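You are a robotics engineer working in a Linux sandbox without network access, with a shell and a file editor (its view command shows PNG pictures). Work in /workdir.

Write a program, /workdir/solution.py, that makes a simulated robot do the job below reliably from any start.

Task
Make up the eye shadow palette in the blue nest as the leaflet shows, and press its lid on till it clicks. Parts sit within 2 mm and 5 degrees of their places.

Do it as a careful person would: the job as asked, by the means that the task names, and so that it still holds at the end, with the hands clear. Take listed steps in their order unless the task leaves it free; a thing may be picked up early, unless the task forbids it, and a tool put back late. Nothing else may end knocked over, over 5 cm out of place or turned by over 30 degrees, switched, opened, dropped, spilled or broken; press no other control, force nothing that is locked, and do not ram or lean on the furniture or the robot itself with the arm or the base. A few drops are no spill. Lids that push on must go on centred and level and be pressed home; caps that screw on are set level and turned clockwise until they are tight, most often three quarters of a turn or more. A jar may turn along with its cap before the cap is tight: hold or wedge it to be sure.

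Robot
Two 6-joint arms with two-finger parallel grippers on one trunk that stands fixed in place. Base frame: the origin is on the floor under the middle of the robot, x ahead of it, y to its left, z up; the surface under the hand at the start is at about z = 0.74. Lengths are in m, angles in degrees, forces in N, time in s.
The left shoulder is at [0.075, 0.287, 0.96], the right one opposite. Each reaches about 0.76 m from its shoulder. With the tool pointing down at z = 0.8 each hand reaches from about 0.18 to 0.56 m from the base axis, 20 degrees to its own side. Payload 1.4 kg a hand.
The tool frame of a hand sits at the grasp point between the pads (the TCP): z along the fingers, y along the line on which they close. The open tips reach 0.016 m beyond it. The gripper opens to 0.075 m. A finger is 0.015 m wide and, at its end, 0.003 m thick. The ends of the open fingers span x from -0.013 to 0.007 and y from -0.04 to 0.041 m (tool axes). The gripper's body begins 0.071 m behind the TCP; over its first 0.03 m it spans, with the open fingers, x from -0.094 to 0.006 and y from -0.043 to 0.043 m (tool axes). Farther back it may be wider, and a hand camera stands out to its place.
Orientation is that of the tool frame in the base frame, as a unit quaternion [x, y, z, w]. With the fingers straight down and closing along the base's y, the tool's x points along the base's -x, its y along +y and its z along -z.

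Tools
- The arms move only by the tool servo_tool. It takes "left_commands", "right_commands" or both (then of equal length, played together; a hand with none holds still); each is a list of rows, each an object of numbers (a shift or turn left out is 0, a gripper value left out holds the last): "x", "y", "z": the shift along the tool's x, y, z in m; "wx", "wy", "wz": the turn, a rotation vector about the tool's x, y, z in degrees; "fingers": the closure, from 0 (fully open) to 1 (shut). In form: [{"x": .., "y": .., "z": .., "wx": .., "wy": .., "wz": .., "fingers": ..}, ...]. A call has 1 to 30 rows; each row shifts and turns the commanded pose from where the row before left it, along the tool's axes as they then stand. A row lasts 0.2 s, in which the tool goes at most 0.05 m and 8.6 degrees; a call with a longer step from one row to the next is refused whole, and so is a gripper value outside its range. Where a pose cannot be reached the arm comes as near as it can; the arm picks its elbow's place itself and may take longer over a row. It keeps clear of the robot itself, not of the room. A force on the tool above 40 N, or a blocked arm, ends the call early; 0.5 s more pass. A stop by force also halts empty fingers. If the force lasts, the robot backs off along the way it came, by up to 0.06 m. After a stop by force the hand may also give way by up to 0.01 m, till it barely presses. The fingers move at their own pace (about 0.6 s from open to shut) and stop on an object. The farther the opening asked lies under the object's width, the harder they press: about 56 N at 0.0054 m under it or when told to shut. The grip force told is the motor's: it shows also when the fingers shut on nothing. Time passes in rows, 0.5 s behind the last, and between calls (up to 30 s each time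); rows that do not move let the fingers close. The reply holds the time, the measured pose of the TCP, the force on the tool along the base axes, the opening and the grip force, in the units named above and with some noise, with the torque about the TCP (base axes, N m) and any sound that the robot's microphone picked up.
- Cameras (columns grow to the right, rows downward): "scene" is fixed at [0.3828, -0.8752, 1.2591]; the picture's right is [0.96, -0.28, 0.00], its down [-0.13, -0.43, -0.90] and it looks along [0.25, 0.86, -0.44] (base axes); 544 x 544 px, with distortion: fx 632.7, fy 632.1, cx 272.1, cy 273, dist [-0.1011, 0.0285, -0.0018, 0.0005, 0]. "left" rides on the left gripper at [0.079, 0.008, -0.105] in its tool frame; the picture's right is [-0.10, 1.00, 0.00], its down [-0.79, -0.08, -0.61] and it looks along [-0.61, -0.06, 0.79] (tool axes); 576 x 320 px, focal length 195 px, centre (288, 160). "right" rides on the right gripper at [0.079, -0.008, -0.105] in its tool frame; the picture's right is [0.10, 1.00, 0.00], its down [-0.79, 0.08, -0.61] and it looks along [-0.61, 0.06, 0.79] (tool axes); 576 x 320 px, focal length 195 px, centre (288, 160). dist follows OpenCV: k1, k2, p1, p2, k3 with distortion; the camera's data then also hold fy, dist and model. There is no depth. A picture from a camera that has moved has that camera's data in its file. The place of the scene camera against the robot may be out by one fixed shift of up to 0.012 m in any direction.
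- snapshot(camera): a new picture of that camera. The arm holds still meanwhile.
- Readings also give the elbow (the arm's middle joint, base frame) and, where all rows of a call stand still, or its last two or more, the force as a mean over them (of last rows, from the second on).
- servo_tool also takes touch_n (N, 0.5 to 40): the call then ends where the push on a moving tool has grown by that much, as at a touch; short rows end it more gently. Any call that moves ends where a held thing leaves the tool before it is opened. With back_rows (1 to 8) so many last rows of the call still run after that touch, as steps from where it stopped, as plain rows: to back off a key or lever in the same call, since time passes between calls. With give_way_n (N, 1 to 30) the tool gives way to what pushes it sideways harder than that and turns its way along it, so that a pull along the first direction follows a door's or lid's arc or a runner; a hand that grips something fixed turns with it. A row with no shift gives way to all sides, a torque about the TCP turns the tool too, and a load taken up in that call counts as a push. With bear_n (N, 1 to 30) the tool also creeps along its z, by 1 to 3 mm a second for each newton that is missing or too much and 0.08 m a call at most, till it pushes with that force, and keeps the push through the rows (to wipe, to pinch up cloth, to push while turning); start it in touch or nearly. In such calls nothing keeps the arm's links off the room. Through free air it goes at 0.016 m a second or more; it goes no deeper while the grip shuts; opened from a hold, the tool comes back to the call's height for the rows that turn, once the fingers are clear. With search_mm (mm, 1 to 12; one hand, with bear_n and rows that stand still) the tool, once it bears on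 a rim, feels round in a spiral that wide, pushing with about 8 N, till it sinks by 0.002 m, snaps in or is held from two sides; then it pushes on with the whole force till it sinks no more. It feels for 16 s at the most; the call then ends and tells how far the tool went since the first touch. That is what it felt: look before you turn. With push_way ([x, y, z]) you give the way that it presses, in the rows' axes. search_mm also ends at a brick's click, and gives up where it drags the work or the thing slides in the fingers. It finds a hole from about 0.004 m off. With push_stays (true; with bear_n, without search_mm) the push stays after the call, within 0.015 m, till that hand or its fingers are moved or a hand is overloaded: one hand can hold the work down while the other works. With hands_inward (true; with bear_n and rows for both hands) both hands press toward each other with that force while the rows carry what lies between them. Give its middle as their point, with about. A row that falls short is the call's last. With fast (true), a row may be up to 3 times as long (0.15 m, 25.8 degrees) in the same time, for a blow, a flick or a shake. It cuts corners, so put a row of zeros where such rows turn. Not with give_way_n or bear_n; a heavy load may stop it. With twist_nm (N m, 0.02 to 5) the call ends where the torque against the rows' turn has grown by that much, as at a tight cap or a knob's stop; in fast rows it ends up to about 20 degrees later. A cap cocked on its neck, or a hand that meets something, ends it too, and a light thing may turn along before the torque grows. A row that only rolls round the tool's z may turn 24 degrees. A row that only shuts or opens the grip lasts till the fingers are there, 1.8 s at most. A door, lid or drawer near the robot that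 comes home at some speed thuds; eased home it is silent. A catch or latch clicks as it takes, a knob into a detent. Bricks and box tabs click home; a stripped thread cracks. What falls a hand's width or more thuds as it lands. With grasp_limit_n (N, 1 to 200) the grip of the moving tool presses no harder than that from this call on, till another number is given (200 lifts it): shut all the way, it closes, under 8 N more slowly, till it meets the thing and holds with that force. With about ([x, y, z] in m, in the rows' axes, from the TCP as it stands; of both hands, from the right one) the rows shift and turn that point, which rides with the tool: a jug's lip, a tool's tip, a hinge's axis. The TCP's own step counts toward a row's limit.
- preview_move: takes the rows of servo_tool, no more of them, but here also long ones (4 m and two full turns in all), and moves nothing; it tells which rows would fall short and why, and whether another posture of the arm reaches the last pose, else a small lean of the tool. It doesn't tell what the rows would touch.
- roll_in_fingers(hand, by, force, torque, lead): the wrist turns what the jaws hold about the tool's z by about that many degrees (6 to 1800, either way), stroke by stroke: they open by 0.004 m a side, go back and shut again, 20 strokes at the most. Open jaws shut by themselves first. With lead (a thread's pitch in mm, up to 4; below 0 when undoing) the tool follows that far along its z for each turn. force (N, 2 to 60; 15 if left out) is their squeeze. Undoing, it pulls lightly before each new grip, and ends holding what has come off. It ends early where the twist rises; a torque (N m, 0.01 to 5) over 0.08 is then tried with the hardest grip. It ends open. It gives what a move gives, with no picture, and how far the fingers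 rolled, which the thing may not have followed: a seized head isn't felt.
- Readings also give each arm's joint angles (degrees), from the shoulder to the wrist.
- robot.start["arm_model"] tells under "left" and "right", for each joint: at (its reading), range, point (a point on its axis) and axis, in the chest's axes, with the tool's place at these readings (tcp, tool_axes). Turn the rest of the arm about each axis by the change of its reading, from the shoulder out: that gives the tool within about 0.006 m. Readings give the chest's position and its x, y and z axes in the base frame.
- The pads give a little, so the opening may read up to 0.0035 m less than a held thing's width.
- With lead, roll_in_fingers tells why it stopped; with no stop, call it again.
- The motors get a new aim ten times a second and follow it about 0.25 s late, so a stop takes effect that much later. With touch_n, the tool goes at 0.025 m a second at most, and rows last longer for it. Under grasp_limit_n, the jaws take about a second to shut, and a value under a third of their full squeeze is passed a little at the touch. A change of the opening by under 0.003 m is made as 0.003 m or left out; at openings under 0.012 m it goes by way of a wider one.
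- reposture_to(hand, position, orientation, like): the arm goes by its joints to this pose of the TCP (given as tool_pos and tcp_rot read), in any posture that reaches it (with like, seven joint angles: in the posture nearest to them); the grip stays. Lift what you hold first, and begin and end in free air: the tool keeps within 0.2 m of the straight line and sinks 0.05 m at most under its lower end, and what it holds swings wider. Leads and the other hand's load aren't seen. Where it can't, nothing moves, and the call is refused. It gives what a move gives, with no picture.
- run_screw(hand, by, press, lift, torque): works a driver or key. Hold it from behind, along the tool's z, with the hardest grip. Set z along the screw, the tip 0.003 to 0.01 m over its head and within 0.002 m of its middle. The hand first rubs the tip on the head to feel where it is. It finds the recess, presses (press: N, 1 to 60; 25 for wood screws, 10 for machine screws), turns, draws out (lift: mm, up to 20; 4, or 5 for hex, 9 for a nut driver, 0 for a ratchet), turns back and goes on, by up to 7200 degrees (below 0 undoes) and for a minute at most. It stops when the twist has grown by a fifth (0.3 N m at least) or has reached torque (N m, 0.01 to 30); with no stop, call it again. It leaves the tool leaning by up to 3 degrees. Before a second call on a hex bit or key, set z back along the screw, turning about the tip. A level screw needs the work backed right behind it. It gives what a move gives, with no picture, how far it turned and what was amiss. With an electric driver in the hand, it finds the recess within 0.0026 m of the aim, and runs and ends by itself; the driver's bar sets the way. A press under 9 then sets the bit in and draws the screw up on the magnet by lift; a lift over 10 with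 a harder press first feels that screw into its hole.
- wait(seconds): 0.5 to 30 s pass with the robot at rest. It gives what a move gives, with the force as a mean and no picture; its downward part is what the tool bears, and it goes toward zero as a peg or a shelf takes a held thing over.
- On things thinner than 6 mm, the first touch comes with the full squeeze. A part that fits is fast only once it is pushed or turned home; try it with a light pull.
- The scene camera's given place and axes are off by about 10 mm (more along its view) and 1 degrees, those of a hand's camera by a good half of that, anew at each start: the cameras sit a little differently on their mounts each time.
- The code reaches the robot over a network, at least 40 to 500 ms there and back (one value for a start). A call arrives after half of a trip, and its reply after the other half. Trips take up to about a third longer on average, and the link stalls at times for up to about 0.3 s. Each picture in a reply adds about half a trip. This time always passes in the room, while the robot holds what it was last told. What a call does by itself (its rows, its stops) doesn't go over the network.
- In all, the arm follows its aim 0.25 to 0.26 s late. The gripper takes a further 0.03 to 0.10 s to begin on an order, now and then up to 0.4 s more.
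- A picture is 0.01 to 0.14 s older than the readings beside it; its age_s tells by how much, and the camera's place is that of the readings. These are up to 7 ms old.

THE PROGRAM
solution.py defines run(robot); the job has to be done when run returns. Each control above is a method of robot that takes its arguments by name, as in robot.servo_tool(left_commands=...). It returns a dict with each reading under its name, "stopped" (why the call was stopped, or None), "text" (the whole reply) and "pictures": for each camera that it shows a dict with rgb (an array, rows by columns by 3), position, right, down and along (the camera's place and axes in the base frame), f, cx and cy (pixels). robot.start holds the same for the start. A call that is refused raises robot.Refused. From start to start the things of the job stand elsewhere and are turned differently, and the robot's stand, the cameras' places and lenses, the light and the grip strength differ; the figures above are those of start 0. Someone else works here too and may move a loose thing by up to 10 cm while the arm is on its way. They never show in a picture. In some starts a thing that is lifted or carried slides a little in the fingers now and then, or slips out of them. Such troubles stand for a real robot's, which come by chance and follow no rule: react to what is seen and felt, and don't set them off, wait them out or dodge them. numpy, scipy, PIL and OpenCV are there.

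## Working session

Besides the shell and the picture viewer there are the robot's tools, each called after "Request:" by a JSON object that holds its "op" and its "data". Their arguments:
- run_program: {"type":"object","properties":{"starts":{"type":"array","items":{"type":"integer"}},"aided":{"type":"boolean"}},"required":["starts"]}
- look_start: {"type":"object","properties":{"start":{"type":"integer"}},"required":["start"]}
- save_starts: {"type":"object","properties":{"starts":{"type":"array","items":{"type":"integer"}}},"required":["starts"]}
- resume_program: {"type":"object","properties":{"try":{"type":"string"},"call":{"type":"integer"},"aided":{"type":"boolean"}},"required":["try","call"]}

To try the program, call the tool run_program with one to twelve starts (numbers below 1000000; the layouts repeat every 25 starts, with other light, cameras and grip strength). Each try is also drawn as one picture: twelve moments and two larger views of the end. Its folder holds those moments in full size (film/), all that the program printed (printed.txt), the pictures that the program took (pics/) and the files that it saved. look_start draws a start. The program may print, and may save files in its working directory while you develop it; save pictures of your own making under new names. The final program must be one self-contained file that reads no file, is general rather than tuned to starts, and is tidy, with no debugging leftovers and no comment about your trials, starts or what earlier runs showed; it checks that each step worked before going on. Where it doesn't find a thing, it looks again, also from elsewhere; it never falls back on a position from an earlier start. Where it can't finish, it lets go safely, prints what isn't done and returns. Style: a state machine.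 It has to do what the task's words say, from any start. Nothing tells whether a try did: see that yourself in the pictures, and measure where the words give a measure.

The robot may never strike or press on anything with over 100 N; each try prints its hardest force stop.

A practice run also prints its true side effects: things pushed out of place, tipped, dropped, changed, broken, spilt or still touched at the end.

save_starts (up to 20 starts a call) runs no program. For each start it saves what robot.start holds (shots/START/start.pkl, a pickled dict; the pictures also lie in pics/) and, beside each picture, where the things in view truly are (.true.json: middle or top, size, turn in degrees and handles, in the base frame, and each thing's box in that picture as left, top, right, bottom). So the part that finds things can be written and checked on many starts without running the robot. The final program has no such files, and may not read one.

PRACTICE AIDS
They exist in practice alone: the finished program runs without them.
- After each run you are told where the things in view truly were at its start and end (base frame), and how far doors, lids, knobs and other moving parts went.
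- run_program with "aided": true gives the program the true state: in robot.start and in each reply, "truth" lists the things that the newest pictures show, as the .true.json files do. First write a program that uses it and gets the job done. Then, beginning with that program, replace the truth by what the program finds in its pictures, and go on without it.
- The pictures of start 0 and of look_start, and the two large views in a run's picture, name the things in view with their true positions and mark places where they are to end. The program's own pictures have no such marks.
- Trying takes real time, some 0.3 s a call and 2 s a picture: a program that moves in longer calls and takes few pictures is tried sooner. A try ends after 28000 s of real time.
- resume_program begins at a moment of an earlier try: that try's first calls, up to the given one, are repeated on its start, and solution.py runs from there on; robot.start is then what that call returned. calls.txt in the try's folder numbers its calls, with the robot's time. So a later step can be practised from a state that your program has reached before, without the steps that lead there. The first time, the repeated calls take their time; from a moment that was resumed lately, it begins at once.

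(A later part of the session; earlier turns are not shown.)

View /tmp/a.png

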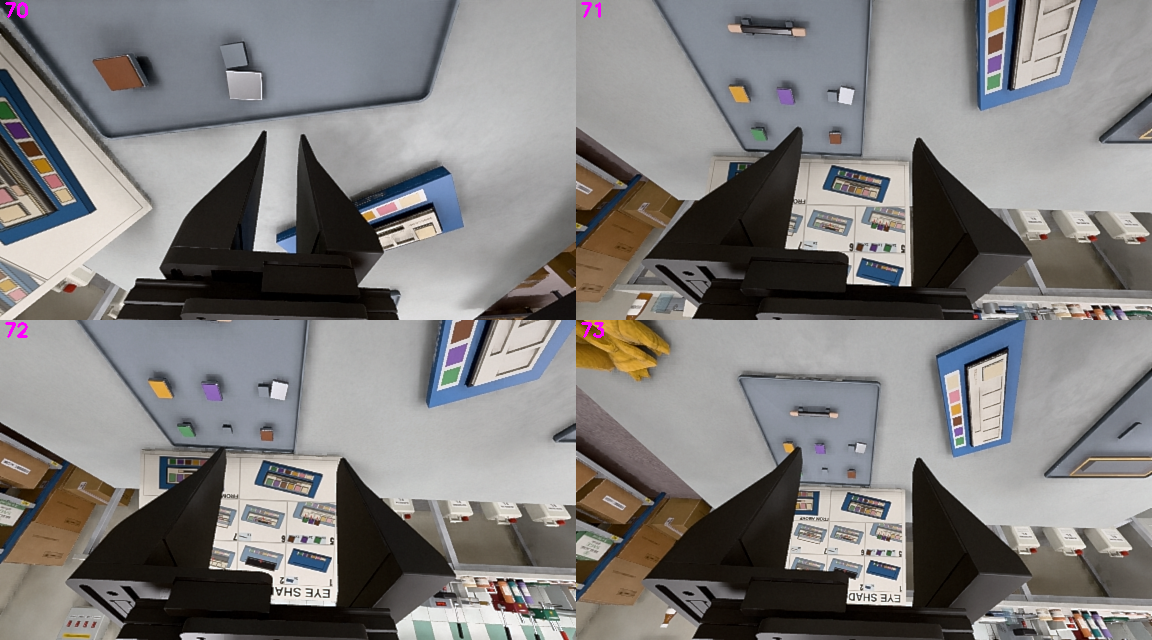

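```bash
cd /workdir && cat dev/build.sh && wc -l src/*.py && ls runs | tail -12
```

```text
#!/bin/bash
# build.sh [final]  : concatenates src into solution.py (with dev tail unless final)
cd /workdir
if [ "$1" = final ]; then cat src/*.py | grep -v -e 'TRACE(' -e '# DEV' | python dev/strip.py > solution.py
else (cat src/*.py; echo "STATES_='survey search approach grasp bring put_aside inspect press finish give_up'.split()"; cat dev/tail.py; [ -n "$1" ] && cat "$1") > solution.py; fi
python -c "import ast;ast.parse(open('solution.py').read())"
  126 src/a_geometry.py
   70 src/b_arm_model.py
  185 src/c_fit.py
  160 src/d_models.py
  122 src/e_world.py
  158 src/f_arm.py
  105 src/g_find.py
   94 src/h_plan.py
  148 src/i_sight.py
  442 src/j_job.py
 1610 total
043_start53
043_start54
043_start55
043_start57
044_start50
044_start51
044_start57
044_start60
044_start61
044_start62
044_start65
044_start67
```

```bash
cd /workdir && cat src/j_job.py
```

```text
# ---------------------------------------------------------------- the job

PINCH = 4.6
DETOUR_COST = 14.0
LOOKOUTS = [(x, y) for x in (300, 430, 560) for y in (-360, -180, 0, 180, 360)]
NUDGED = spread(0.5, 0.5, 0, 0, 0, 0.3)
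LET_GO = spread(1.5, 1.5, 2.0, 4, 4, 3)
SEATED = spread(0.5, 0.5, 0.1, 0.1, 0.1, 0.3)


class Job:
    """The state machine. Each state does one step, checks it and returns the next state."""

    def __init__(self, robot):
        self.world = World()
        self.sight = Sight(self.world)
        self.arms = [Arm(robot, self.world, side) for side in SIDE]
        self.done, self.doubted, self.trays, self.attempts, self.tries = [], [], [], [], collections.Counter()
        self.whereabouts = {name: (430, 0) if name == "nest" else (520, 320 if kind.length > 100 else -320) for name, kind in KINDS.items()}
        self.part = self.wanted = self.plan = self.arm = None
        self.direct, self.turn, self.lead, self.landings, self.rise = True, 0, np.zeros(3), 0, 0.0

    def count_try(self, what, limit):
        self.tries[self.part, what] += 1
        if self.tries[self.part, what] > limit:
            raise Stuck(f"too many tries to {what} the {self.part or 'palette'}")

    def take_over(self, arm):
        """Parks the other hand, so that this one has the table to itself."""
        for other in self.arms:
            park = flat(290, SIDE[other.side] * 380, 950, 0) @ DOWN
            if other is not arm and norm((other.tool - park)[:3, 3]) > 60:
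                other.travel(park, step=45)
        self.arm = arm

    def look_at(self, points, nearest, arms=(), anew=False):
        """Moves the loaded hand, or else the better placed one, to see the points; tells whether it could."""
        arms = arms or [arm for arm in self.arms if arm.load] or self.arms
        options = [(*vantage(arm, points, nearest, anew), arm) for arm in arms]
        _, tool, arm = min(options, key=lambda o: o[0] + 8 * (o[2] is not self.arm) - SIDE[o[2].side] * points[:, 1].mean() / 15)
        if tool is not None:
            self.take_over(arm)
            arm.travel(tool, opening=None if arm.load else WIDEST)
        return tool is not None and (arm.calibrated or arm.calibrate(arm.look()))

    def outline_of(self, name, margin=0):
        return carry(self.world.pose(name), rectangle(KINDS[name].length + 2 * margin, KINDS[name].width + 2 * margin))

    def missing(self, name):
        """Gives up what is known of a thing's place, and goes on to look for it."""
        if self.world.knows(name):
            self.whereabouts[name] = self.world.pose(name)[:2, 3]
        self.sight.lose(name)
        self.wanted = name
        return self.search

    def take_stock(self, wanted, close=False):
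        """Brings what is known up to date with the hand's picture; gives the places that look like the wanted thing."""
        world, arm = self.world, self.arm
        view, seen = self.sight.observe(arm)
        for name in set(world.poses) - world.nested - seen:
            T = inv(arm.camera) @ world.pose(name)
            if norm(T[:3, 3]) < 350 and in_frame(view, T, name):
                self.sight.lose(name)
        unknown = [name for name in KINDS if name not in world.poses and not (arm.load and arm.load.name == name)]
        return {name: self.sight.discover(arm, view, name, close and name == wanted) for name in unknown}[wanted]

    def look_at_part(self):
        """Looks at the part to be taken; if it is not as it was, finds it anew and gives the state to go on with."""
        view, seen = self.sight.observe(self.arm)
        if self.part in seen:
            return None
        search = self.missing(self.part)
        self.sight.discover(self.arm, view, self.part, close=True)
        return self.choose if self.world.knows(self.part) else search

    def lying(self):
        """The part's pose as the fingers meet it: a thin part is taken from above, however it leans."""
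        T = self.world.pose(self.part)
        return levelled(T) if KINDS[self.part].thin else T

    def lies_awkwardly(self):
        """Whether the part is thin and cannot be gripped to a known depth where it is."""
        T = self.world.pose(self.part)
        return KINDS[self.part].thin and (tilt_of(T) > 12 or self.world.over_nest(self.part, T))

    def hindrance(self, pick):
        """What speaks against a grip as the part lies: things under the fingertips, a slant, and failed attempts."""
        world, tips = self.world, pick.goal @ pick.grip.tool @ TIP
        feet = [carry(tips, rectangle(14, 9, y=side * (pick.grip.span / 2 + 5))) for side in (1, -1)]
        others = [name for name in KINDS if name != self.part and world.knows(name) and world.pose(name)[2, 3] > tips[2, 3] + 1.5]
        cost = 20 * sum(overlap(foot, self.outline_of(name)) for foot in feet for name in others)
        cost += 12 * sum(norm((tips - other)[:3, 3]) < 12 and abs(tips[:3, 1] @ other[:3, 1]) > 0.85 for other in self.attempts)
        if KINDS[self.part].thin:
            tool = inv(world.pose(self.part)) @ tips @ inv(TIP)
            eye = (tool @ pick.arm.mount)[:3, 3]
            cost += 80 * max(abs(tool[2, 1]) - 0.15, 0) + 60 * max(0.7 - eye[2] / norm(eye), 0)
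        return cost

    def at_part(self, height):
        """The tool pose this high over the planned grip."""
        return shift(z=height) @ self.lying() @ self.plan.grip.tool

    def seats(self):
        return [levelled(self.world.seat(self.part)) @ rz(turn) for turn in KINDS[self.part].turns]

    def free_spots(self):
        """Poses on the bare table at which the part can be put down."""
        world, kind = self.world, KINDS[self.part]
        taken = self.trays + [self.outline_of(name, 8) for name in KINDS if world.knows(name) and name != self.part]
        taken += [] if world.knows("nest") else [rectangle(300, 300, *self.whereabouts["nest"])]
        places = itertools.product(range(440, 270, -32), range(-360, 361, 60), range(0, 360, 30))
        spots = (flat(x, y, TABLE + kind.height, yaw) for x, y, yaw in places)
        room = rectangle(kind.length + 50, kind.width + 50)
        return [spot for spot in spots if not any(overlap(carry(spot, room), other) for other in taken)]

    def over_seat(self, height, aside=(0, 0, 0)):
        """The tool pose that holds the part's foot this high over the rim of its seat."""
        x, y, yaw = self.lead + aside
        seat = levelled(self.world.seat(self.part)) @ flat(x, y, KINDS[self.part].sink + height, yaw)
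        return seat @ rz(self.turn) @ inv(self.arm.load.T)

    def seat_in_reach(self):
        """Chooses which way round the held part goes in; tells whether the arm can put it there."""
        arm = self.arm
        costs = {turn: strain(arm, self.world.seat(self.part) @ rz(turn) @ inv(arm.load.T), 1.5) for turn in KINDS[self.part].turns}
        self.turn = min(costs, key=costs.get)
        return costs[self.turn] < np.inf

    def held_off_seat(self):
        return self.world.off_seat(self.part, self.arm.tool @ self.arm.load.T)

    def correct_aim(self):
        """Learns from how far beside its aim the arm has come down."""
        arm, seat = self.arm, inv(self.world.seat(self.part))
        asked, reached = (seat @ tool @ arm.load.T for tool in (arm.aim, arm.tool))
        miss = np.r_[(reached - asked)[:2, 3], wrap(yaw_of(reached) - yaw_of(asked))]
        self.landings += 1
        self.lead = np.clip(self.lead - max(1 / (self.landings + 0.3), 0.35) * (miss + self.lead), -5, 5)

    def is_seated(self, name):
        kind = KINDS[name]
        off = self.world.off_seat(name, self.world.pose(name))
        print("  lies ", name, to_vector(off))  # DEV
        height = off[2, 3] if kind.small else carry(off, kind.corners[:4])[:, 2].max()
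        return np.abs(off[:2, 3]).max() < 2.2 and abs(yaw_of(off)) < 5 and height < (3.2 if name == "lid" else 0.45 * kind.sink)

    def watch(self, needed=("nest",)):
        """Looks at the held part and the nest; gives the state that deals with it if either is gone."""
        arm, span = self.arm, self.plan.grip.span
        view, seen = self.sight.observe(arm, ["nest"] + self.done)
        if (self.part not in seen or arm.opening < span - 3) and not arm.grips(span):
            print(f"The {self.part} left the fingers.")
            self.whereabouts[self.part], arm.load = arm.tool[:2, 3], None
            self.sight.discover(arm, view, self.part, close=True)
            self.let_go(10)
            return self.choose
        return next((self.missing(name) for name in needed if name not in seen), None)

    def let_go(self, wider):
        arm = self.arm
        arm.set_fingers(arm.opening + wider)
        arm.load = None
        arm.lift(arm.aim, 44)

    # ------------------------------------------------------------ states

    def survey(self):
        """Finds the nest and, by what lies on them, the two trays; lets each hand see the nest."""
        world = self.world
        for name in ("nest", "insert", "applicator"):
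            if not world.knows(name):
                return self.missing(name)
        for arm in sorted(self.arms, key=lambda arm: arm is not self.arm):
            if self.look_at(self.outline_of("nest"), 220, [arm]) and "nest" not in self.sight.observe(arm)[1]:
                return self.missing("nest")
        for name, beyond in (("insert", 0), ("applicator", 80)):
            T = levelled(world.pose(name))
            self.trays.append(carry(T, rectangle(240, 280, y=beyond * np.sign(T[0, 1]))))
        return self.choose

    def search(self):
        """Looks for the wanted thing from one place after another, and closer at what is like it."""
        name, world = self.wanted, self.world
        self.count_try("find what is needed for", 12)
        start, kind, tried = self.whereabouts[name], KINDS[name], []
        for x, y in [start] + sorted(LOOKOUTS, key=lambda spot: norm(np.subtract(spot, start))):
            if not self.look_at(rectangle(200, 200, x, y, 760), 290):
                continue
            for place, looks in zip(self.take_stock(name), (3, 1)):
                if any(norm((place - other)[:2, 3]) < 15 for other in tried):
                    continue
                tried.append(place)
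                surroundings = carry(place, rectangle(kind.length + 40, kind.width + 40))
                for look in range(looks):
                    if not world.knows(name) and self.look_at(surroundings, 160, anew=look > 0):
                        self.take_stock(name, close=True)
            if world.knows(name):
                return self.bring if self.arm.load else self.choose if self.trays else self.survey
        raise Stuck(f"the {name} is nowhere to be seen")

    def choose(self):
        """Picks the next part, and the hand and grip that carry it to its seat or to a place for a new grip."""
        world = self.world
        self.part = part = next((name for name in PARTS if name not in self.done), None)
        if part is None:
            return self.press
        for name in ("nest", part):
            if not world.knows(name):
                return self.missing(name)
        self.count_try("reach", 12)
        if part not in world.nested and norm(world.off_seat(part, world.pose(part))[:3, 3]) < 8:
            self.doubted.append(part)
        if self.doubted:
            return self.inspect
        picks = by_cost(pick._replace(cost=pick.cost + self.hindrance(pick)) for pick in holds(self.arms, part, [self.lying()]))
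        upright = [] if self.lies_awkwardly() else [pick for pick in picks if abs(pick.grip.cant) <= 6]
        self.plan, self.direct = best_carry(upright, self.seats()), True
        if self.plan.cost > DETOUR_COST:
            detour = best_detour(picks, holds(self.arms, part, self.seats()), self.free_spots())
            if detour.cost + DETOUR_COST * (1 + self.tries[part, "put aside"]) < self.plan.cost:
                self.plan, self.direct = detour, False
        if self.plan is NO_PLAN:
            return self.missing(part)
        print("  plan", self.plan.arm.side, round(self.plan.cost), self.direct, self.plan.grip.key, self.plan.goal[:2, 3])  # DEV
        return self.approach

    def approach(self):
        """Brings the open fingers just over the part, by sight."""
        arm = self.plan.arm
        self.take_over(arm)
        self.attempts.append(self.at_part(0) @ TIP)
        self.rise = 0.5
        arm.travel(self.at_part(42), opening=min(self.plan.grip.span + 10, WIDEST))
        for height in (20, 12, 12, 12, 12, 12):
            trouble = self.look_at_part()
            if trouble or strain(arm, self.at_part(0), 2.5) == np.inf:
                return trouble or self.choose
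            arm.lower(self.at_part(height))
            print("  hover", gap(self.at_part(height) @ TIP, arm.tool @ TIP)[:3], arm.lag)  # DEV
            if height == 12 and arm.is_at(self.at_part(height), (4.5, 2.5, 4)):
                return self.feel if KINDS[self.part].thin and not self.lies_awkwardly() else self.centre
        return self.choose

    def feel(self):
        """Lowers the fingertips onto the floor beside a thin part, to know how deep they will grip it."""
        part, arm = self.part, self.arm
        trouble = self.look_at_part()
        if trouble:
            return trouble
        on_stand = self.world.pose(part)[2, 3] > KINDS[part].stand - 5
        arm.land(self.at_part(0), OVERTRAVEL + (11 if on_stand else 3))
        if self.sight.felt_floor(arm, part):
            return self.centre
        arm.go(self.at_part(30))
        return self.missing(part)

    def centre(self):
        """Corrects the open fingers' place until they stand evenly round the part, at the right depth."""
        arm = self.arm
        for patience in np.arange(1, 2.5, 0.2):
            arm.lower(self.at_part(self.rise))
            trouble = self.look_at_part()
            print("  off", 0 if trouble else gap(self.at_part(self.rise) @ TIP, arm.tool @ TIP))  # DEV
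            if trouble or arm.is_at(self.at_part(self.rise), patience * np.array([2.5, 1.5, 1])):
                return trouble or self.grasp
        arm.go(self.at_part(30))
        return self.choose

    def grasp(self):
        """Shuts the fingers, checks the grip's width and depth, and lifts the part straight up."""
        arm, part, span = self.arm, self.part, self.plan.grip.span
        self.count_try("grip", 14)
        arm.set_fingers(span - PINCH)
        print("  width", round(arm.opening, 1), arm.reply[arm.side + "_grasp_force"])  # DEV
        if not arm.grips(span):
            self.let_go(14)
            return self.missing(part)
        aim = arm.aim
        arm.go(shift(z=-OVERTRAVEL) @ aim, step=3)
        too_high = (arm.tool @ TIP - self.at_part(0) @ TIP)[2, 3]
        print("  rise", (arm.tool @ TIP - self.at_part(0) @ TIP)[:3, 3])  # DEV
        if abs(too_high) > (1.3 if KINDS[part].thin else 2.0):
            arm.go(aim)
            arm.set_fingers(span + 10)
            self.rise = np.clip(self.rise - 0.5 * too_high, -1.5, 2)
            return self.centre
        held = inv(arm.tool) @ self.lying()
        held[1, 3] = 0
        self.sight.lose(part)
        arm.load, self.attempts = Load(part, held), []
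        arm.lift(aim, 36)
        return self.watch(needed=()) or (self.bring if self.direct else self.put_aside)

    def put_aside(self):
        """Sets the part down on the table, where it can be taken with a grip that reaches its seat."""
        arm = self.arm
        self.count_try("put aside", 5)
        held = self.plan._replace(cost=0.0, grip=self.plan.grip._replace(tool=inv(arm.load.T)))
        spot = best_detour([held], holds(self.arms, self.part, self.seats()), self.free_spots()).goal
        if spot is None:
            raise Stuck(f"the seat of the {self.part} is out of reach")
        print("  spot", spot[:2, 3], round(yaw_of(spot)))  # DEV
        return self.set_down(spot) or self.choose

    def set_down(self, spot):
        arm = self.arm
        arm.travel(shift(z=30) @ spot @ inv(arm.load.T), step=22)
        trouble = self.watch(needed=())
        if trouble:
            return trouble
        tool = spot @ inv(arm.load.T)
        arm.land(shift(z=max(TABLE - arm.lowest_tip(tool), 0)) @ tool)
        self.world.put(self.part, spot @ shift(*gap(spot, arm.tool @ arm.load.T)[:2]), spread(3, 3, 1, 1, 1, 3))
        self.let_go(12)
        self.sight.observe(arm)

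    def bring(self):
        """Carries the part over its seat, if the grip reaches there."""
        arm, kind = self.arm, KINDS[self.part]
        self.lead, self.landings = np.zeros(3), 0
        if not self.seat_in_reach():
            return self.put_aside
        arm.travel(self.over_seat(30), step=22)
        for hand in self.arms:
            hand.clicked = False
        for lowerings in range(5):
            trouble = self.watch()
            if trouble or not self.seat_in_reach():
                return trouble or self.put_aside
            print("  over ", gap(self.over_seat(10 if lowerings else 30, kind.border) @ TIP, arm.tool @ TIP)[:3], arm.lag)  # DEV
            if lowerings and arm.is_at(self.over_seat(10, kind.border), 4.5):
                break
            arm.lower(self.over_seat(10, kind.border))
        print("  in hand", to_vector(arm.load.T @ self.plan.grip.tool))  # DEV
        return self.gauge if kind.thin else self.insert

    def gauge(self):
        """Rests a thin part on the border beside its seat, which tells exactly how far down it is held."""
        arm, kind = self.arm, KINDS[self.part]
        self.count_try("seat", 60)
        arm.land(self.over_seat(0, kind.border), 7)
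        trouble = self.watch()
        if trouble:
            return trouble
        print("  gauge", to_vector(self.held_off_seat()))  # DEV
        x, y, z = self.held_off_seat()[:3, 3] - (0, kind.border[1], kind.sink)
        self.correct_aim()
        if max(abs(x), abs(y)) > 3.5 and self.landings < 4:
            return self.gauge
        arm.load.move_along_ray(arm.tool, arm.mount, np.clip(z, -3, 3.5))
        return self.insert

    def insert(self):
        """Lowers the part into its seat; if it stays on the rim, corrects the aim for another try."""
        arm, kind = self.arm, KINDS[self.part]
        self.count_try("seat", 60)
        arm.land(self.over_seat(0), kind.sink + 3.5)
        self.world.loosen("nest", NUDGED)
        trouble = self.watch()
        if trouble:
            return trouble
        off = self.held_off_seat()
        print("  down ", to_vector(off), carry(off, kind.corners[:4])[:, 2].max().round(1), self.lead)  # DEV
        stop = max(0, kind.sink - kind.height + (arm.tool @ arm.load.T)[2, 3] - arm.lowest_tip(arm.tool))
        if carry(off, kind.corners[:4])[:, 2].max() < (kind.sink + stop) / 2 + 0.3 and np.abs(off[:2, 3]).max() < 2.5:
            self.let_go(4 if kind.thin else 16)
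            self.world.put(self.part, self.world.seat(self.part), LET_GO, nested=True)
            self.doubted = [name for name in self.done if KINDS[name].thin and self.part == "applicator"] + [self.part]
            return self.inspect
        self.correct_aim()
        if self.landings < 16:
            return self.gauge if kind.thin and self.landings == 8 else self.insert
        self.doubted = list(self.done)
        return self.put_aside

    def inspect(self):
        """Checks that the doubted parts lie in their seats: from more than one side, unless one was just put there."""
        world, arm = self.world, self.arm
        names, self.doubted = self.doubted, []
        views = 1 if names == [self.part] and self.part in world.nested else 2
        for name in names:
            world.put(name, world.seat(name) @ world.off_seat(name, world.pose(name)), LET_GO, nested=True)
        seen = collections.Counter(self.sight.observe(arm)[1])
        for _ in range(3):
            if all(seen[name] >= views and self.is_seated(name) for name in names):
                break
            if self.look_at(np.vstack([self.outline_of(name, 12) for name in names]), 150, [arm], anew=True):
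                seen.update(self.sight.observe(arm)[1])
        self.done = [name for name in self.done if name not in names]
        for name in names:
            if not seen[name]:
                self.whereabouts[name] = world.pose(name)[:2, 3]
                self.sight.lose(name)
            elif self.is_seated(name):
                self.done.append(name)
                if name != "lid":
                    world.pin(name, world.seat(name), SEATED)
        return self.choose

    def press(self):
        """Presses on the middle of the lid with shut fingers until it clicks."""
        world = self.world
        self.count_try("press", 4)
        tools = (rz(heading) @ DOWN @ ry(-lean) @ inv(TIP) for heading in range(0, 360, 30) for lean in (0, 8, 16))
        options = [(arm, tool) for tool in tools for arm in self.arms]
        top = levelled(world.pose("lid"))
        arm, tool = min(options, key=lambda o: strain(o[0], top @ o[1]) + tilt_of(o[1] @ DOWN) ** 2 / 20 + 3 * (o[0] is not self.arm))
        self.take_over(arm)
        arm.travel(shift(z=25) @ top @ tool, opening=15)
        if "nest" not in self.sight.observe(arm)[1]:
            return self.missing("nest")
        arm.land(levelled(world.pose("lid")) @ tool)
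        arm.press_till_click()
        self.sight.observe(arm)  # DEV
        self.is_seated("lid")  # DEV
        return self.finish if any(arm.clicked for arm in self.arms) else self.press

    def give_up(self):
        """Puts down what is held, and tells what is left undone."""
        arm = self.arm
        if arm and arm.load:
            spot = min(self.free_spots(), key=lambda T: strain(arm, T @ inv(arm.load.T)))
            self.set_down(spot)
        print("Not done:", ", ".join([name for name in PARTS if name not in self.done] + ["pressing the lid on"]))
        return self.finish

    def finish(self):
        """Takes both hands out of the way."""
        self.take_over(None)


def run(robot):
    job = Job(robot)
    state = job.survey
    while state:
        try:
            state = state()
        except (Stuck, robot.Refused) as reason:
            print("Stopped:", reason)
            state = None if state in (job.give_up, job.finish) else job.give_up
```

```bash
cd /workdir && cat src/a_geometry.py src/b_arm_model.py src/c_fit.py
```

```text
import collections
import copy
import functools
import itertools
import re

import cv2
import numpy as np
from scipy.spatial.transform import Rotation

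# ---------------------------------------------------------------- poses (4 x 4; mm and degrees)


def pose(at=(0, 0, 0), turn=None):
    T = np.eye(4)
    T[:3, 3] = at
    if turn is not None:
        T[:3, :3] = turn
    return T


def shift(x=0.0, y=0.0, z=0.0):
    return pose((x, y, z))


def _turn(i, j, degrees):
    c, s = np.cos(np.radians(degrees)), np.sin(np.radians(degrees))
    T = np.eye(4)
    T[i, i], T[i, j], T[j, i], T[j, j] = c, -s, s, c
    return T


def rx(degrees):
    return _turn(1, 2, degrees)


def ry(degrees):
    return _turn(2, 0, degrees)


def rz(degrees):
    return _turn(0, 1, degrees)


def inv(T):
    return pose(-T[:3, :3].T @ T[:3, 3], T[:3, :3].T)


def carry(T, points):
    return np.asarray(points, float) @ T[:3, :3].T + T[:3, 3]


def from_vector(v):
    """Pose of a shift v[:3] and a rotation vector v[3:]."""
    return pose(v[:3], Rotation.from_rotvec(np.radians(v[3:])).as_matrix())


def to_vector(T):
    return np.r_[T[:3, 3], np.degrees(Rotation.from_matrix(T[:3, :3]).as_rotvec())]


def gap(A, B):
    """Where B lies in A's frame, as a vector."""
    return to_vector(inv(A) @ B)


def yaw_of(T):
    return np.degrees(np.arctan2(T[1, 0], T[0, 0]))


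def tilt_of(T):
    return np.degrees(np.arccos(np.clip(T[2, 2], -1, 1)))


def slopes_of(T):
    """How steeply the frame's x and y axes rise or fall."""
    return np.abs(np.degrees(np.arcsin(np.clip(T[2, :2], -1, 1))))


def flat(x, y, z, yaw):
    return shift(x, y, z) @ rz(yaw)


def levelled(T):
    return flat(*T[:3, 3], yaw_of(T))


def wrap(degrees, period=360.0):
    return (degrees + period / 2) % period - period / 2


def norm(v):
    return float(np.linalg.norm(v))


def spread(*sigmas):
    return np.diag(np.square(np.asarray(sigmas, float)))


def transfer(T):
    """Maps a small motion of a frame to that of the frame at T within it."""
    R, (x, y, z) = T[:3, :3], np.radians(T[:3, 3])
    A = np.zeros((6, 6))
    A[:3, :3] = A[3:, 3:] = R.T
    A[:3, 3:] = -R.T @ np.array([[0, -z, y], [z, 0, -x], [-y, x, 0]])
    return A


def moved_spread(cov, T):
    A = transfer(T)
    return A @ cov @ A.T


def rectangle(w, h, x=0.0, y=0.0, z=0.0):
    return np.array([[x - w / 2, y - h / 2, z], [x + w / 2, y - h / 2, z],
                     [x + w / 2, y + h / 2, z], [x - w / 2, y + h / 2, z]])


def overlap(corners, others):
    """Whether two convex outlines meet, as seen from above."""
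    return cv2.intersectConvexConvex(np.float32(corners[:, :2]), np.float32(others[:, :2]))[0] > 0


def block(w, h, depth, x=0.0, y=0.0, z=0.0):
    return np.vstack([rectangle(w, h, x, y, z), rectangle(w, h, x, y, z - depth)])

# ---------------------------------------------------------------- the arms' kinematics

SIDE = {"left": 1, "right": -1}
DOWN = pose(turn=np.diag([-1.0, 1.0, -1.0]))
WRIST_TO_TCP = shift(44.0, 0, 166.3)
UPPER_ARM, FOREARM = 264.0, norm((245.0, 60.0))
FOREARM_BEND = np.degrees(np.arctan2(60.0, 245.0))
JOINT_LOW = np.array([-148.0, -88, 21, -88, -88, -118])
JOINT_HIGH = np.array([148.0, 118, 175, 88, 88, 118])


def shoulder(side):
    return np.array([60.0, 300.0 * SIDE[side], 960.0])


def forward(side, q):
    elbow = pose(shoulder(side)) @ rz(q[0]) @ shift(x=20) @ ry(q[1]) @ shift(z=UPPER_ARM)
    wrist = elbow @ ry(q[2] - 90) @ shift(245, 0, 60) @ ry(q[3] - 90) @ shift(z=-74)
    return wrist @ rx(q[4]) @ rz(q[5]) @ DOWN @ WRIST_TO_TCP


def joints_for(side, T, least_elbow=FOREARM_BEND):
    """The joint angles for a tool pose; where it is too far away, those that reach out toward it."""
    wrist = (T @ inv(WRIST_TO_TCP))[:3, 3] - shoulder(side)
    base = np.degrees(np.arctan2(wrist[1], wrist[0]))
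    R = rz(-base) @ T @ DOWN
    pitch, sway, roll = np.degrees([np.arctan2(R[0, 2], R[2, 2]), np.arcsin(np.clip(-R[1, 2], -1, 1)),
                                    np.arctan2(R[1, 0], R[1, 1])])
    x = np.hypot(*wrist[:2]) - 20 + 74 * np.sin(np.radians(pitch))
    z = wrist[2] + 74 * np.cos(np.radians(pitch))
    cosine = np.clip((x * x + z * z - UPPER_ARM ** 2 - FOREARM ** 2) / (2 * UPPER_ARM * FOREARM), -1, 1)
    bend = max(np.arccos(cosine), np.radians(least_elbow - FOREARM_BEND))
    upper = np.degrees(np.arctan2(x, z) - np.arctan2(FOREARM * np.sin(bend), UPPER_ARM + FOREARM * np.cos(bend)))
    elbow = np.degrees(bend) + FOREARM_BEND
    return np.array([base, upper, elbow, pitch + 180 - upper - elbow, sway, roll])


def jacobian(side, q):
    """The tool's motion in its own frame for one degree of each joint."""
    T = forward(side, q)
    return np.array([gap(T, forward(side, q + 0.01 * e)) * 100 for e in np.eye(6)]).T


def leeway(q):
    """How many degrees the joint nearest to its limit has left, or how many mm of reach, whichever is less."""
    reach, longest = (UPPER_ARM + FOREARM) * np.cos(np.radians(np.array([q[2], JOINT_LOW[2]]) - FOREARM_BEND) / 2)
    return float(min(np.minimum(q - JOINT_LOW, JOINT_HIGH - q).min(), longest - reach))


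def trunk_gap(tool):
    """How far the gripper and the wrist stay from the robot's trunk."""
    return float((carry(tool, [(-46, 0, -62), (40, 0, -167)])[:, 0] - (253, 209)).min() + max(tool[2, 3] - 760, 0) / 4)


def sweep(side, q0, q1):
    """Joint angles that carry the tool round the shoulder, at an even height and tilt."""
    ends = []
    for q in (q0, q1):
        T, heading = forward(side, q), q[0] + q[5]
        x, y, z = T[:3, 3] - shoulder(side)
        ends.append((np.array([np.degrees(np.arctan2(y, x)), np.hypot(x, y), z, heading]), pose(turn=(rz(-heading) @ T)[:3, :3])))
    (start, tilt), (end, last_tilt) = ends
    count = int(np.ceil(max(np.abs(q1 - q0).max() / 6, 1)))
    path = []
    for share in np.arange(1, count) / count:
        bearing, radius, z, heading = start + share * (end - start)
        turn = rz(heading - bearing) @ tilt @ from_vector(share * gap(tilt, last_tilt))
        nearer = (joints_for(side, pose(shoulder(side)) @ rz(bearing) @ shift(r, 0, z) @ turn) for r in np.arange(radius, 150, -5))
        path.append(next((q for q in nearer if q[2] > min(q0[2], q1[2], 35) - 1), q0 + share * (q1 - q0)))
    return [np.clip(q, JOINT_LOW, JOINT_HIGH) for q in path] + [q1]
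# ---------------------------------------------------------------- fitting edge models to pictures


class View:
    """A picture with its lens, and a mask of what hides the things looked for.

    Its layers are red, green, blue, and a faint reddish tint that tells the case's rim from its reflections.
    """

    def __init__(self, picture, balance=1.0):
        self.paint(picture["rgb"] * balance)
        self.burnt = picture["rgb"] > 249
        self.f = float(picture["f"])
        self.centre = np.array([picture["cx"], picture["cy"]], float) - 0.5
        self.hidden = np.zeros(self.rgb.shape[:2], np.uint8)

    def paint(self, rgb):
        self.rgb = rgb.astype(np.float32)
        self.layers = np.dstack([self.rgb, np.clip(self.rgb @ np.float32([2, -1, -1]), -12, 12)])

    def expecting(self, colour):
        """The view with its overexposed channels filled in, wherever the others agree with this colour."""
        if colour is None:
            return self
        view, rgb, glare = copy.copy(self), self.rgb.copy(), self.burnt.any(-1)
        seen, burnt, colour = rgb[glare], self.burnt[glare], np.array(colour, float)
        clear = colour * ~burnt
        level = np.where(burnt.all(1), 1.02, (seen * clear).sum(1) / np.maximum((clear ** 2).sum(1), 1))
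        excess = seen - level[:, None] * colour
        agrees = (level < 1.3) & (np.where(burnt, excess, np.abs(excess)).max(1) < 0.2 * norm(colour - colour.mean()))
        rgb[glare] = seen + agrees[:, None] * burnt * np.maximum(-excess, 0)
        view.paint(rgb)
        return view

    def project(self, points):
        return points[..., :2] / np.maximum(points[..., 2:], 1.0) * self.f + self.centre

    def cover(self, shapes, margin=2, base=None):
        """The mask with convex shapes (corner points in the camera's frame) added."""
        mask = np.zeros_like(self.hidden)
        for points in shapes:
            hull = cv2.convexHull(np.round(self.project(points) * 8).astype(np.int32))
            cv2.fillConvexPoly(mask, hull, 1, shift=3)
        if margin:
            mask = cv2.dilate(mask, cv2.getStructuringElement(cv2.MORPH_ELLIPSE, (2 * margin + 1,) * 2))
        return mask | (self.hidden if base is None else base)

    def shows(self, uv, mask, border=3):
        h, w = mask.shape
        inside = (uv[..., 0] > border) & (uv[..., 0] < w - 1 - border) & (uv[..., 1] > border) & (uv[..., 1] < h - 1 - border)
        u = np.clip(np.round(uv[..., 0]).astype(int), 0, w - 1)
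        v = np.clip(np.round(uv[..., 1]).astype(int), 0, h - 1)
        return inside & (mask[v, u] == 0)

    def sample(self, uv, method):
        grid = uv.reshape(uv.shape[0], -1, 2).astype(np.float32)
        out = cv2.remap(self.layers, grid[..., 0], grid[..., 1], method, borderMode=cv2.BORDER_REPLICATE)
        return out.reshape(uv.shape[:-1] + (4,))

    def colours(self, uv):
        return self.sample(uv, cv2.INTER_LINEAR)[..., :3]


class Trace:
    """Points along a model's edges at one pose, with the steps in colour found across them.

    An edge is (start, end, weights): weights . layers rises by about 1 or more from its right
    side to its left side, as seen from the camera.
    """

    STEP = 0.5

    def __init__(self, view, model, T, mask):
        edges = model(inv(T)[:3, 3])
        a, b, weights = (np.array([e[i] for e in edges], float) for i in range(3))
        length = np.linalg.norm(view.project(carry(T, b)) - view.project(carry(T, a)), axis=1)
        length = np.clip(length, 1.0, 600.0)
        count = np.clip((length - 3) / 2.5, length > 3.5, 60).astype(int)
        edge = np.repeat(np.arange(len(edges)), count)
        rank = np.arange(len(edge)) - np.repeat(np.cumsum(count) - count, count)
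        trim = np.minimum(1.5 / length[edge], 0.5)
        share = trim + (1 - 2 * trim) * (rank + 0.5) / count[edge]
        X = a[edge] + share[:, None] * (b - a)[edge]
        P = carry(T, X)
        uv = view.project(P)
        along = view.project(carry(T, X + 1e-3 * (b - a)[edge])) - uv
        keep = view.shows(uv, mask) & (P[:, 2] > 20)
        self.view, self.mask = view, mask
        self.edge, self.weights, X, P, self.uv, along = (v[keep] for v in (edge, weights[edge], X, P, uv, along))
        self.fellows = np.bincount(self.edge)[self.edge]
        self.along = along / np.linalg.norm(along, axis=1, keepdims=True)
        self.normal = np.c_[self.along[:, 1], -self.along[:, 0]]
        slope = np.c_[self.normal, -(self.normal * P[:, :2]).sum(1) / P[:, 2]] * (view.f / P[:, 2:])
        slope = slope @ T[:3, :3]
        self.jacobian = np.c_[slope, np.radians(np.cross(X, slope))]

    def steps(self, reach):
        """Offsets across the edges, and the height of the step that peaks at each (else 0)."""
        s = np.arange(-reach - 1.25, reach + 1.3, self.STEP)
        line = self.uv[:, None] + s[None, :, None] * self.normal[:, None]
        band = line[:, :, None] + np.array([-1.0, 0.0, 1.0])[:, None] * self.along[:, None, None]
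        level = np.einsum("nstc,nc->ns", self.view.sample(band, cv2.INTER_CUBIC), self.weights) / 3
        rise = level[:, 3:] - level[:, :-3]
        before, here, after = rise[:, :-2], rise[:, 1:-1], rise[:, 2:]
        offset = (s[3:] + s[:-3])[1:-1] / 2
        peak = (here >= before) & (here > after) & (here > 0.35)
        peak &= self.view.shows(self.uv[:, None] + offset[None, :, None] * self.normal[:, None], self.mask, 1)
        fine = 0.5 * (before - after) / np.minimum(before - 2 * here + after, -1e-6)
        return offset + self.STEP * np.clip(fine, -1, 1), np.where(peak, here, 0.0)

    def nearest(self, reach):
        offset, height = self.steps(reach)
        best = (np.sqrt(height) * np.exp(-0.5 * (offset / reach) ** 2)).argmax(1)
        rows = np.arange(len(best))
        return offset[rows, best], np.minimum(height[rows, best], 1.0)

    def likeliest(self, cov, rng):
        """The change of pose, within the spread cov, that brings most points onto steps."""
        sigma = np.sqrt(np.einsum("ni,ij,nj->n", self.jacobian, cov, self.jacobian))
        reach = float(np.ceil(np.clip(3 * np.percentile(sigma, 85), 3, 36)))
        rows = np.arange(len(sigma))[::max(1, len(sigma) // 220)]
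        height = np.minimum(self.steps(reach)[1][rows], 1.0).astype(np.float32)
        say = self.fellows[rows] ** -0.5 / np.sum(self.fellows[rows] ** -0.5)
        J, information = self.jacobian[rows], np.linalg.inv(cov)
        root = np.linalg.cholesky(cov)
        pool = np.zeros((1, 6))
        scatter, blur = root * 1.2, max(1.0, reach / 7)
        for _ in range(6):
            near = height.copy()
            for k in range(1, int(2.5 * blur / self.STEP) + 1):
                fade = np.exp(-0.5 * (k * self.STEP / blur) ** 2)
                np.maximum(near[:, k:], fade * height[:, :-k], out=near[:, k:])
                np.maximum(near[:, :-k], fade * height[:, k:], out=near[:, :-k])
            near -= near.mean(1, keepdims=True)
            near[:, 0] = near[:, -1] = 0
            trials = np.vstack([pool, pool[rng.integers(len(pool), size=1500)] + rng.normal(size=(1500, 6)) @ scatter.T])
            cell = np.clip(np.round((trials @ J.T + reach) / self.STEP).astype(int), 0, near.shape[1] - 1)
            score = near[np.arange(len(rows)), cell] @ say - 0.006 * np.einsum("ni,ij,nj->n", trials, information, trials)
            pool = trials[np.argsort(-score)[:40]]
            blur = max(0.8, blur * 0.7)
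            scatter = np.linalg.cholesky(np.linalg.inv(information / 0.5 + J.T @ J / len(J) / (0.5 * blur ** 2)))
        return pool[0]


class Fit:
    """A fitted pose T in the camera's frame, and the share and count of the edge points that agree.

    What the picture alone says of a change d from the guess costs d.information.d / 2 - pull.d.
    """

    def __init__(self, T, cov, share=0.0, count=0, information=None, pull=None):
        self.T, self.cov, self.share, self.count = T, cov, share, count
        self.information, self.pull = information, pull

    def good(self, share=0.6, count=20):
        return self.share >= share and self.count >= count


def fit(view, model, guess, cov, mask=None, head_start=np.eye(4)):
    """Refines the pose guess (camera frame; spread cov in the model's frame) against the picture."""
    mask = view.hidden if mask is None else mask
    information, T = np.linalg.inv(cov), guess @ head_start
    rng = np.random.default_rng(0)
    for scale in (1.0, 0.1):
        trace = Trace(view, model, T, mask)
        if len(trace.uv) < 6:
            return Fit(guess, cov)
        T = T @ from_vector(trace.likeliest(cov * scale, rng))
    for reach, softness in ((2.5, 1.0), (2.0, 0.6), (1.5, 0.45), (1.5, 0.4)):
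        trace = Trace(view, model, T, mask)
        if len(trace.uv) < 6:
            return Fit(guess, cov)
        offset, height = trace.nearest(reach)
        J, change, drift = trace.jacobian, np.zeros(6), gap(guess, T)
        trust = height / (0.3 ** 2 + trace.fellows * 0.12 ** 2)
        for _ in range(5):
            weight = trust / (1 + ((offset - J @ change) / softness) ** 2) ** 2
            H = information + (J.T * weight) @ J
            change = np.linalg.solve(H, J.T @ (weight * offset) - information @ drift)
        T = T @ from_vector(change)
    agree = (np.abs(offset - J @ change) < 0.8) & (height > 0.5)
    in_glare = ~agree & view.shows(trace.uv, ~view.burnt.all(-1))
    share = float(np.average(agree, weights=trace.fellows ** -0.5 * np.where(in_glare, 0.2, 1)))
    return Fit(T, np.linalg.inv(H), share, int(agree.sum()), H - information, H @ gap(guess, T))
```

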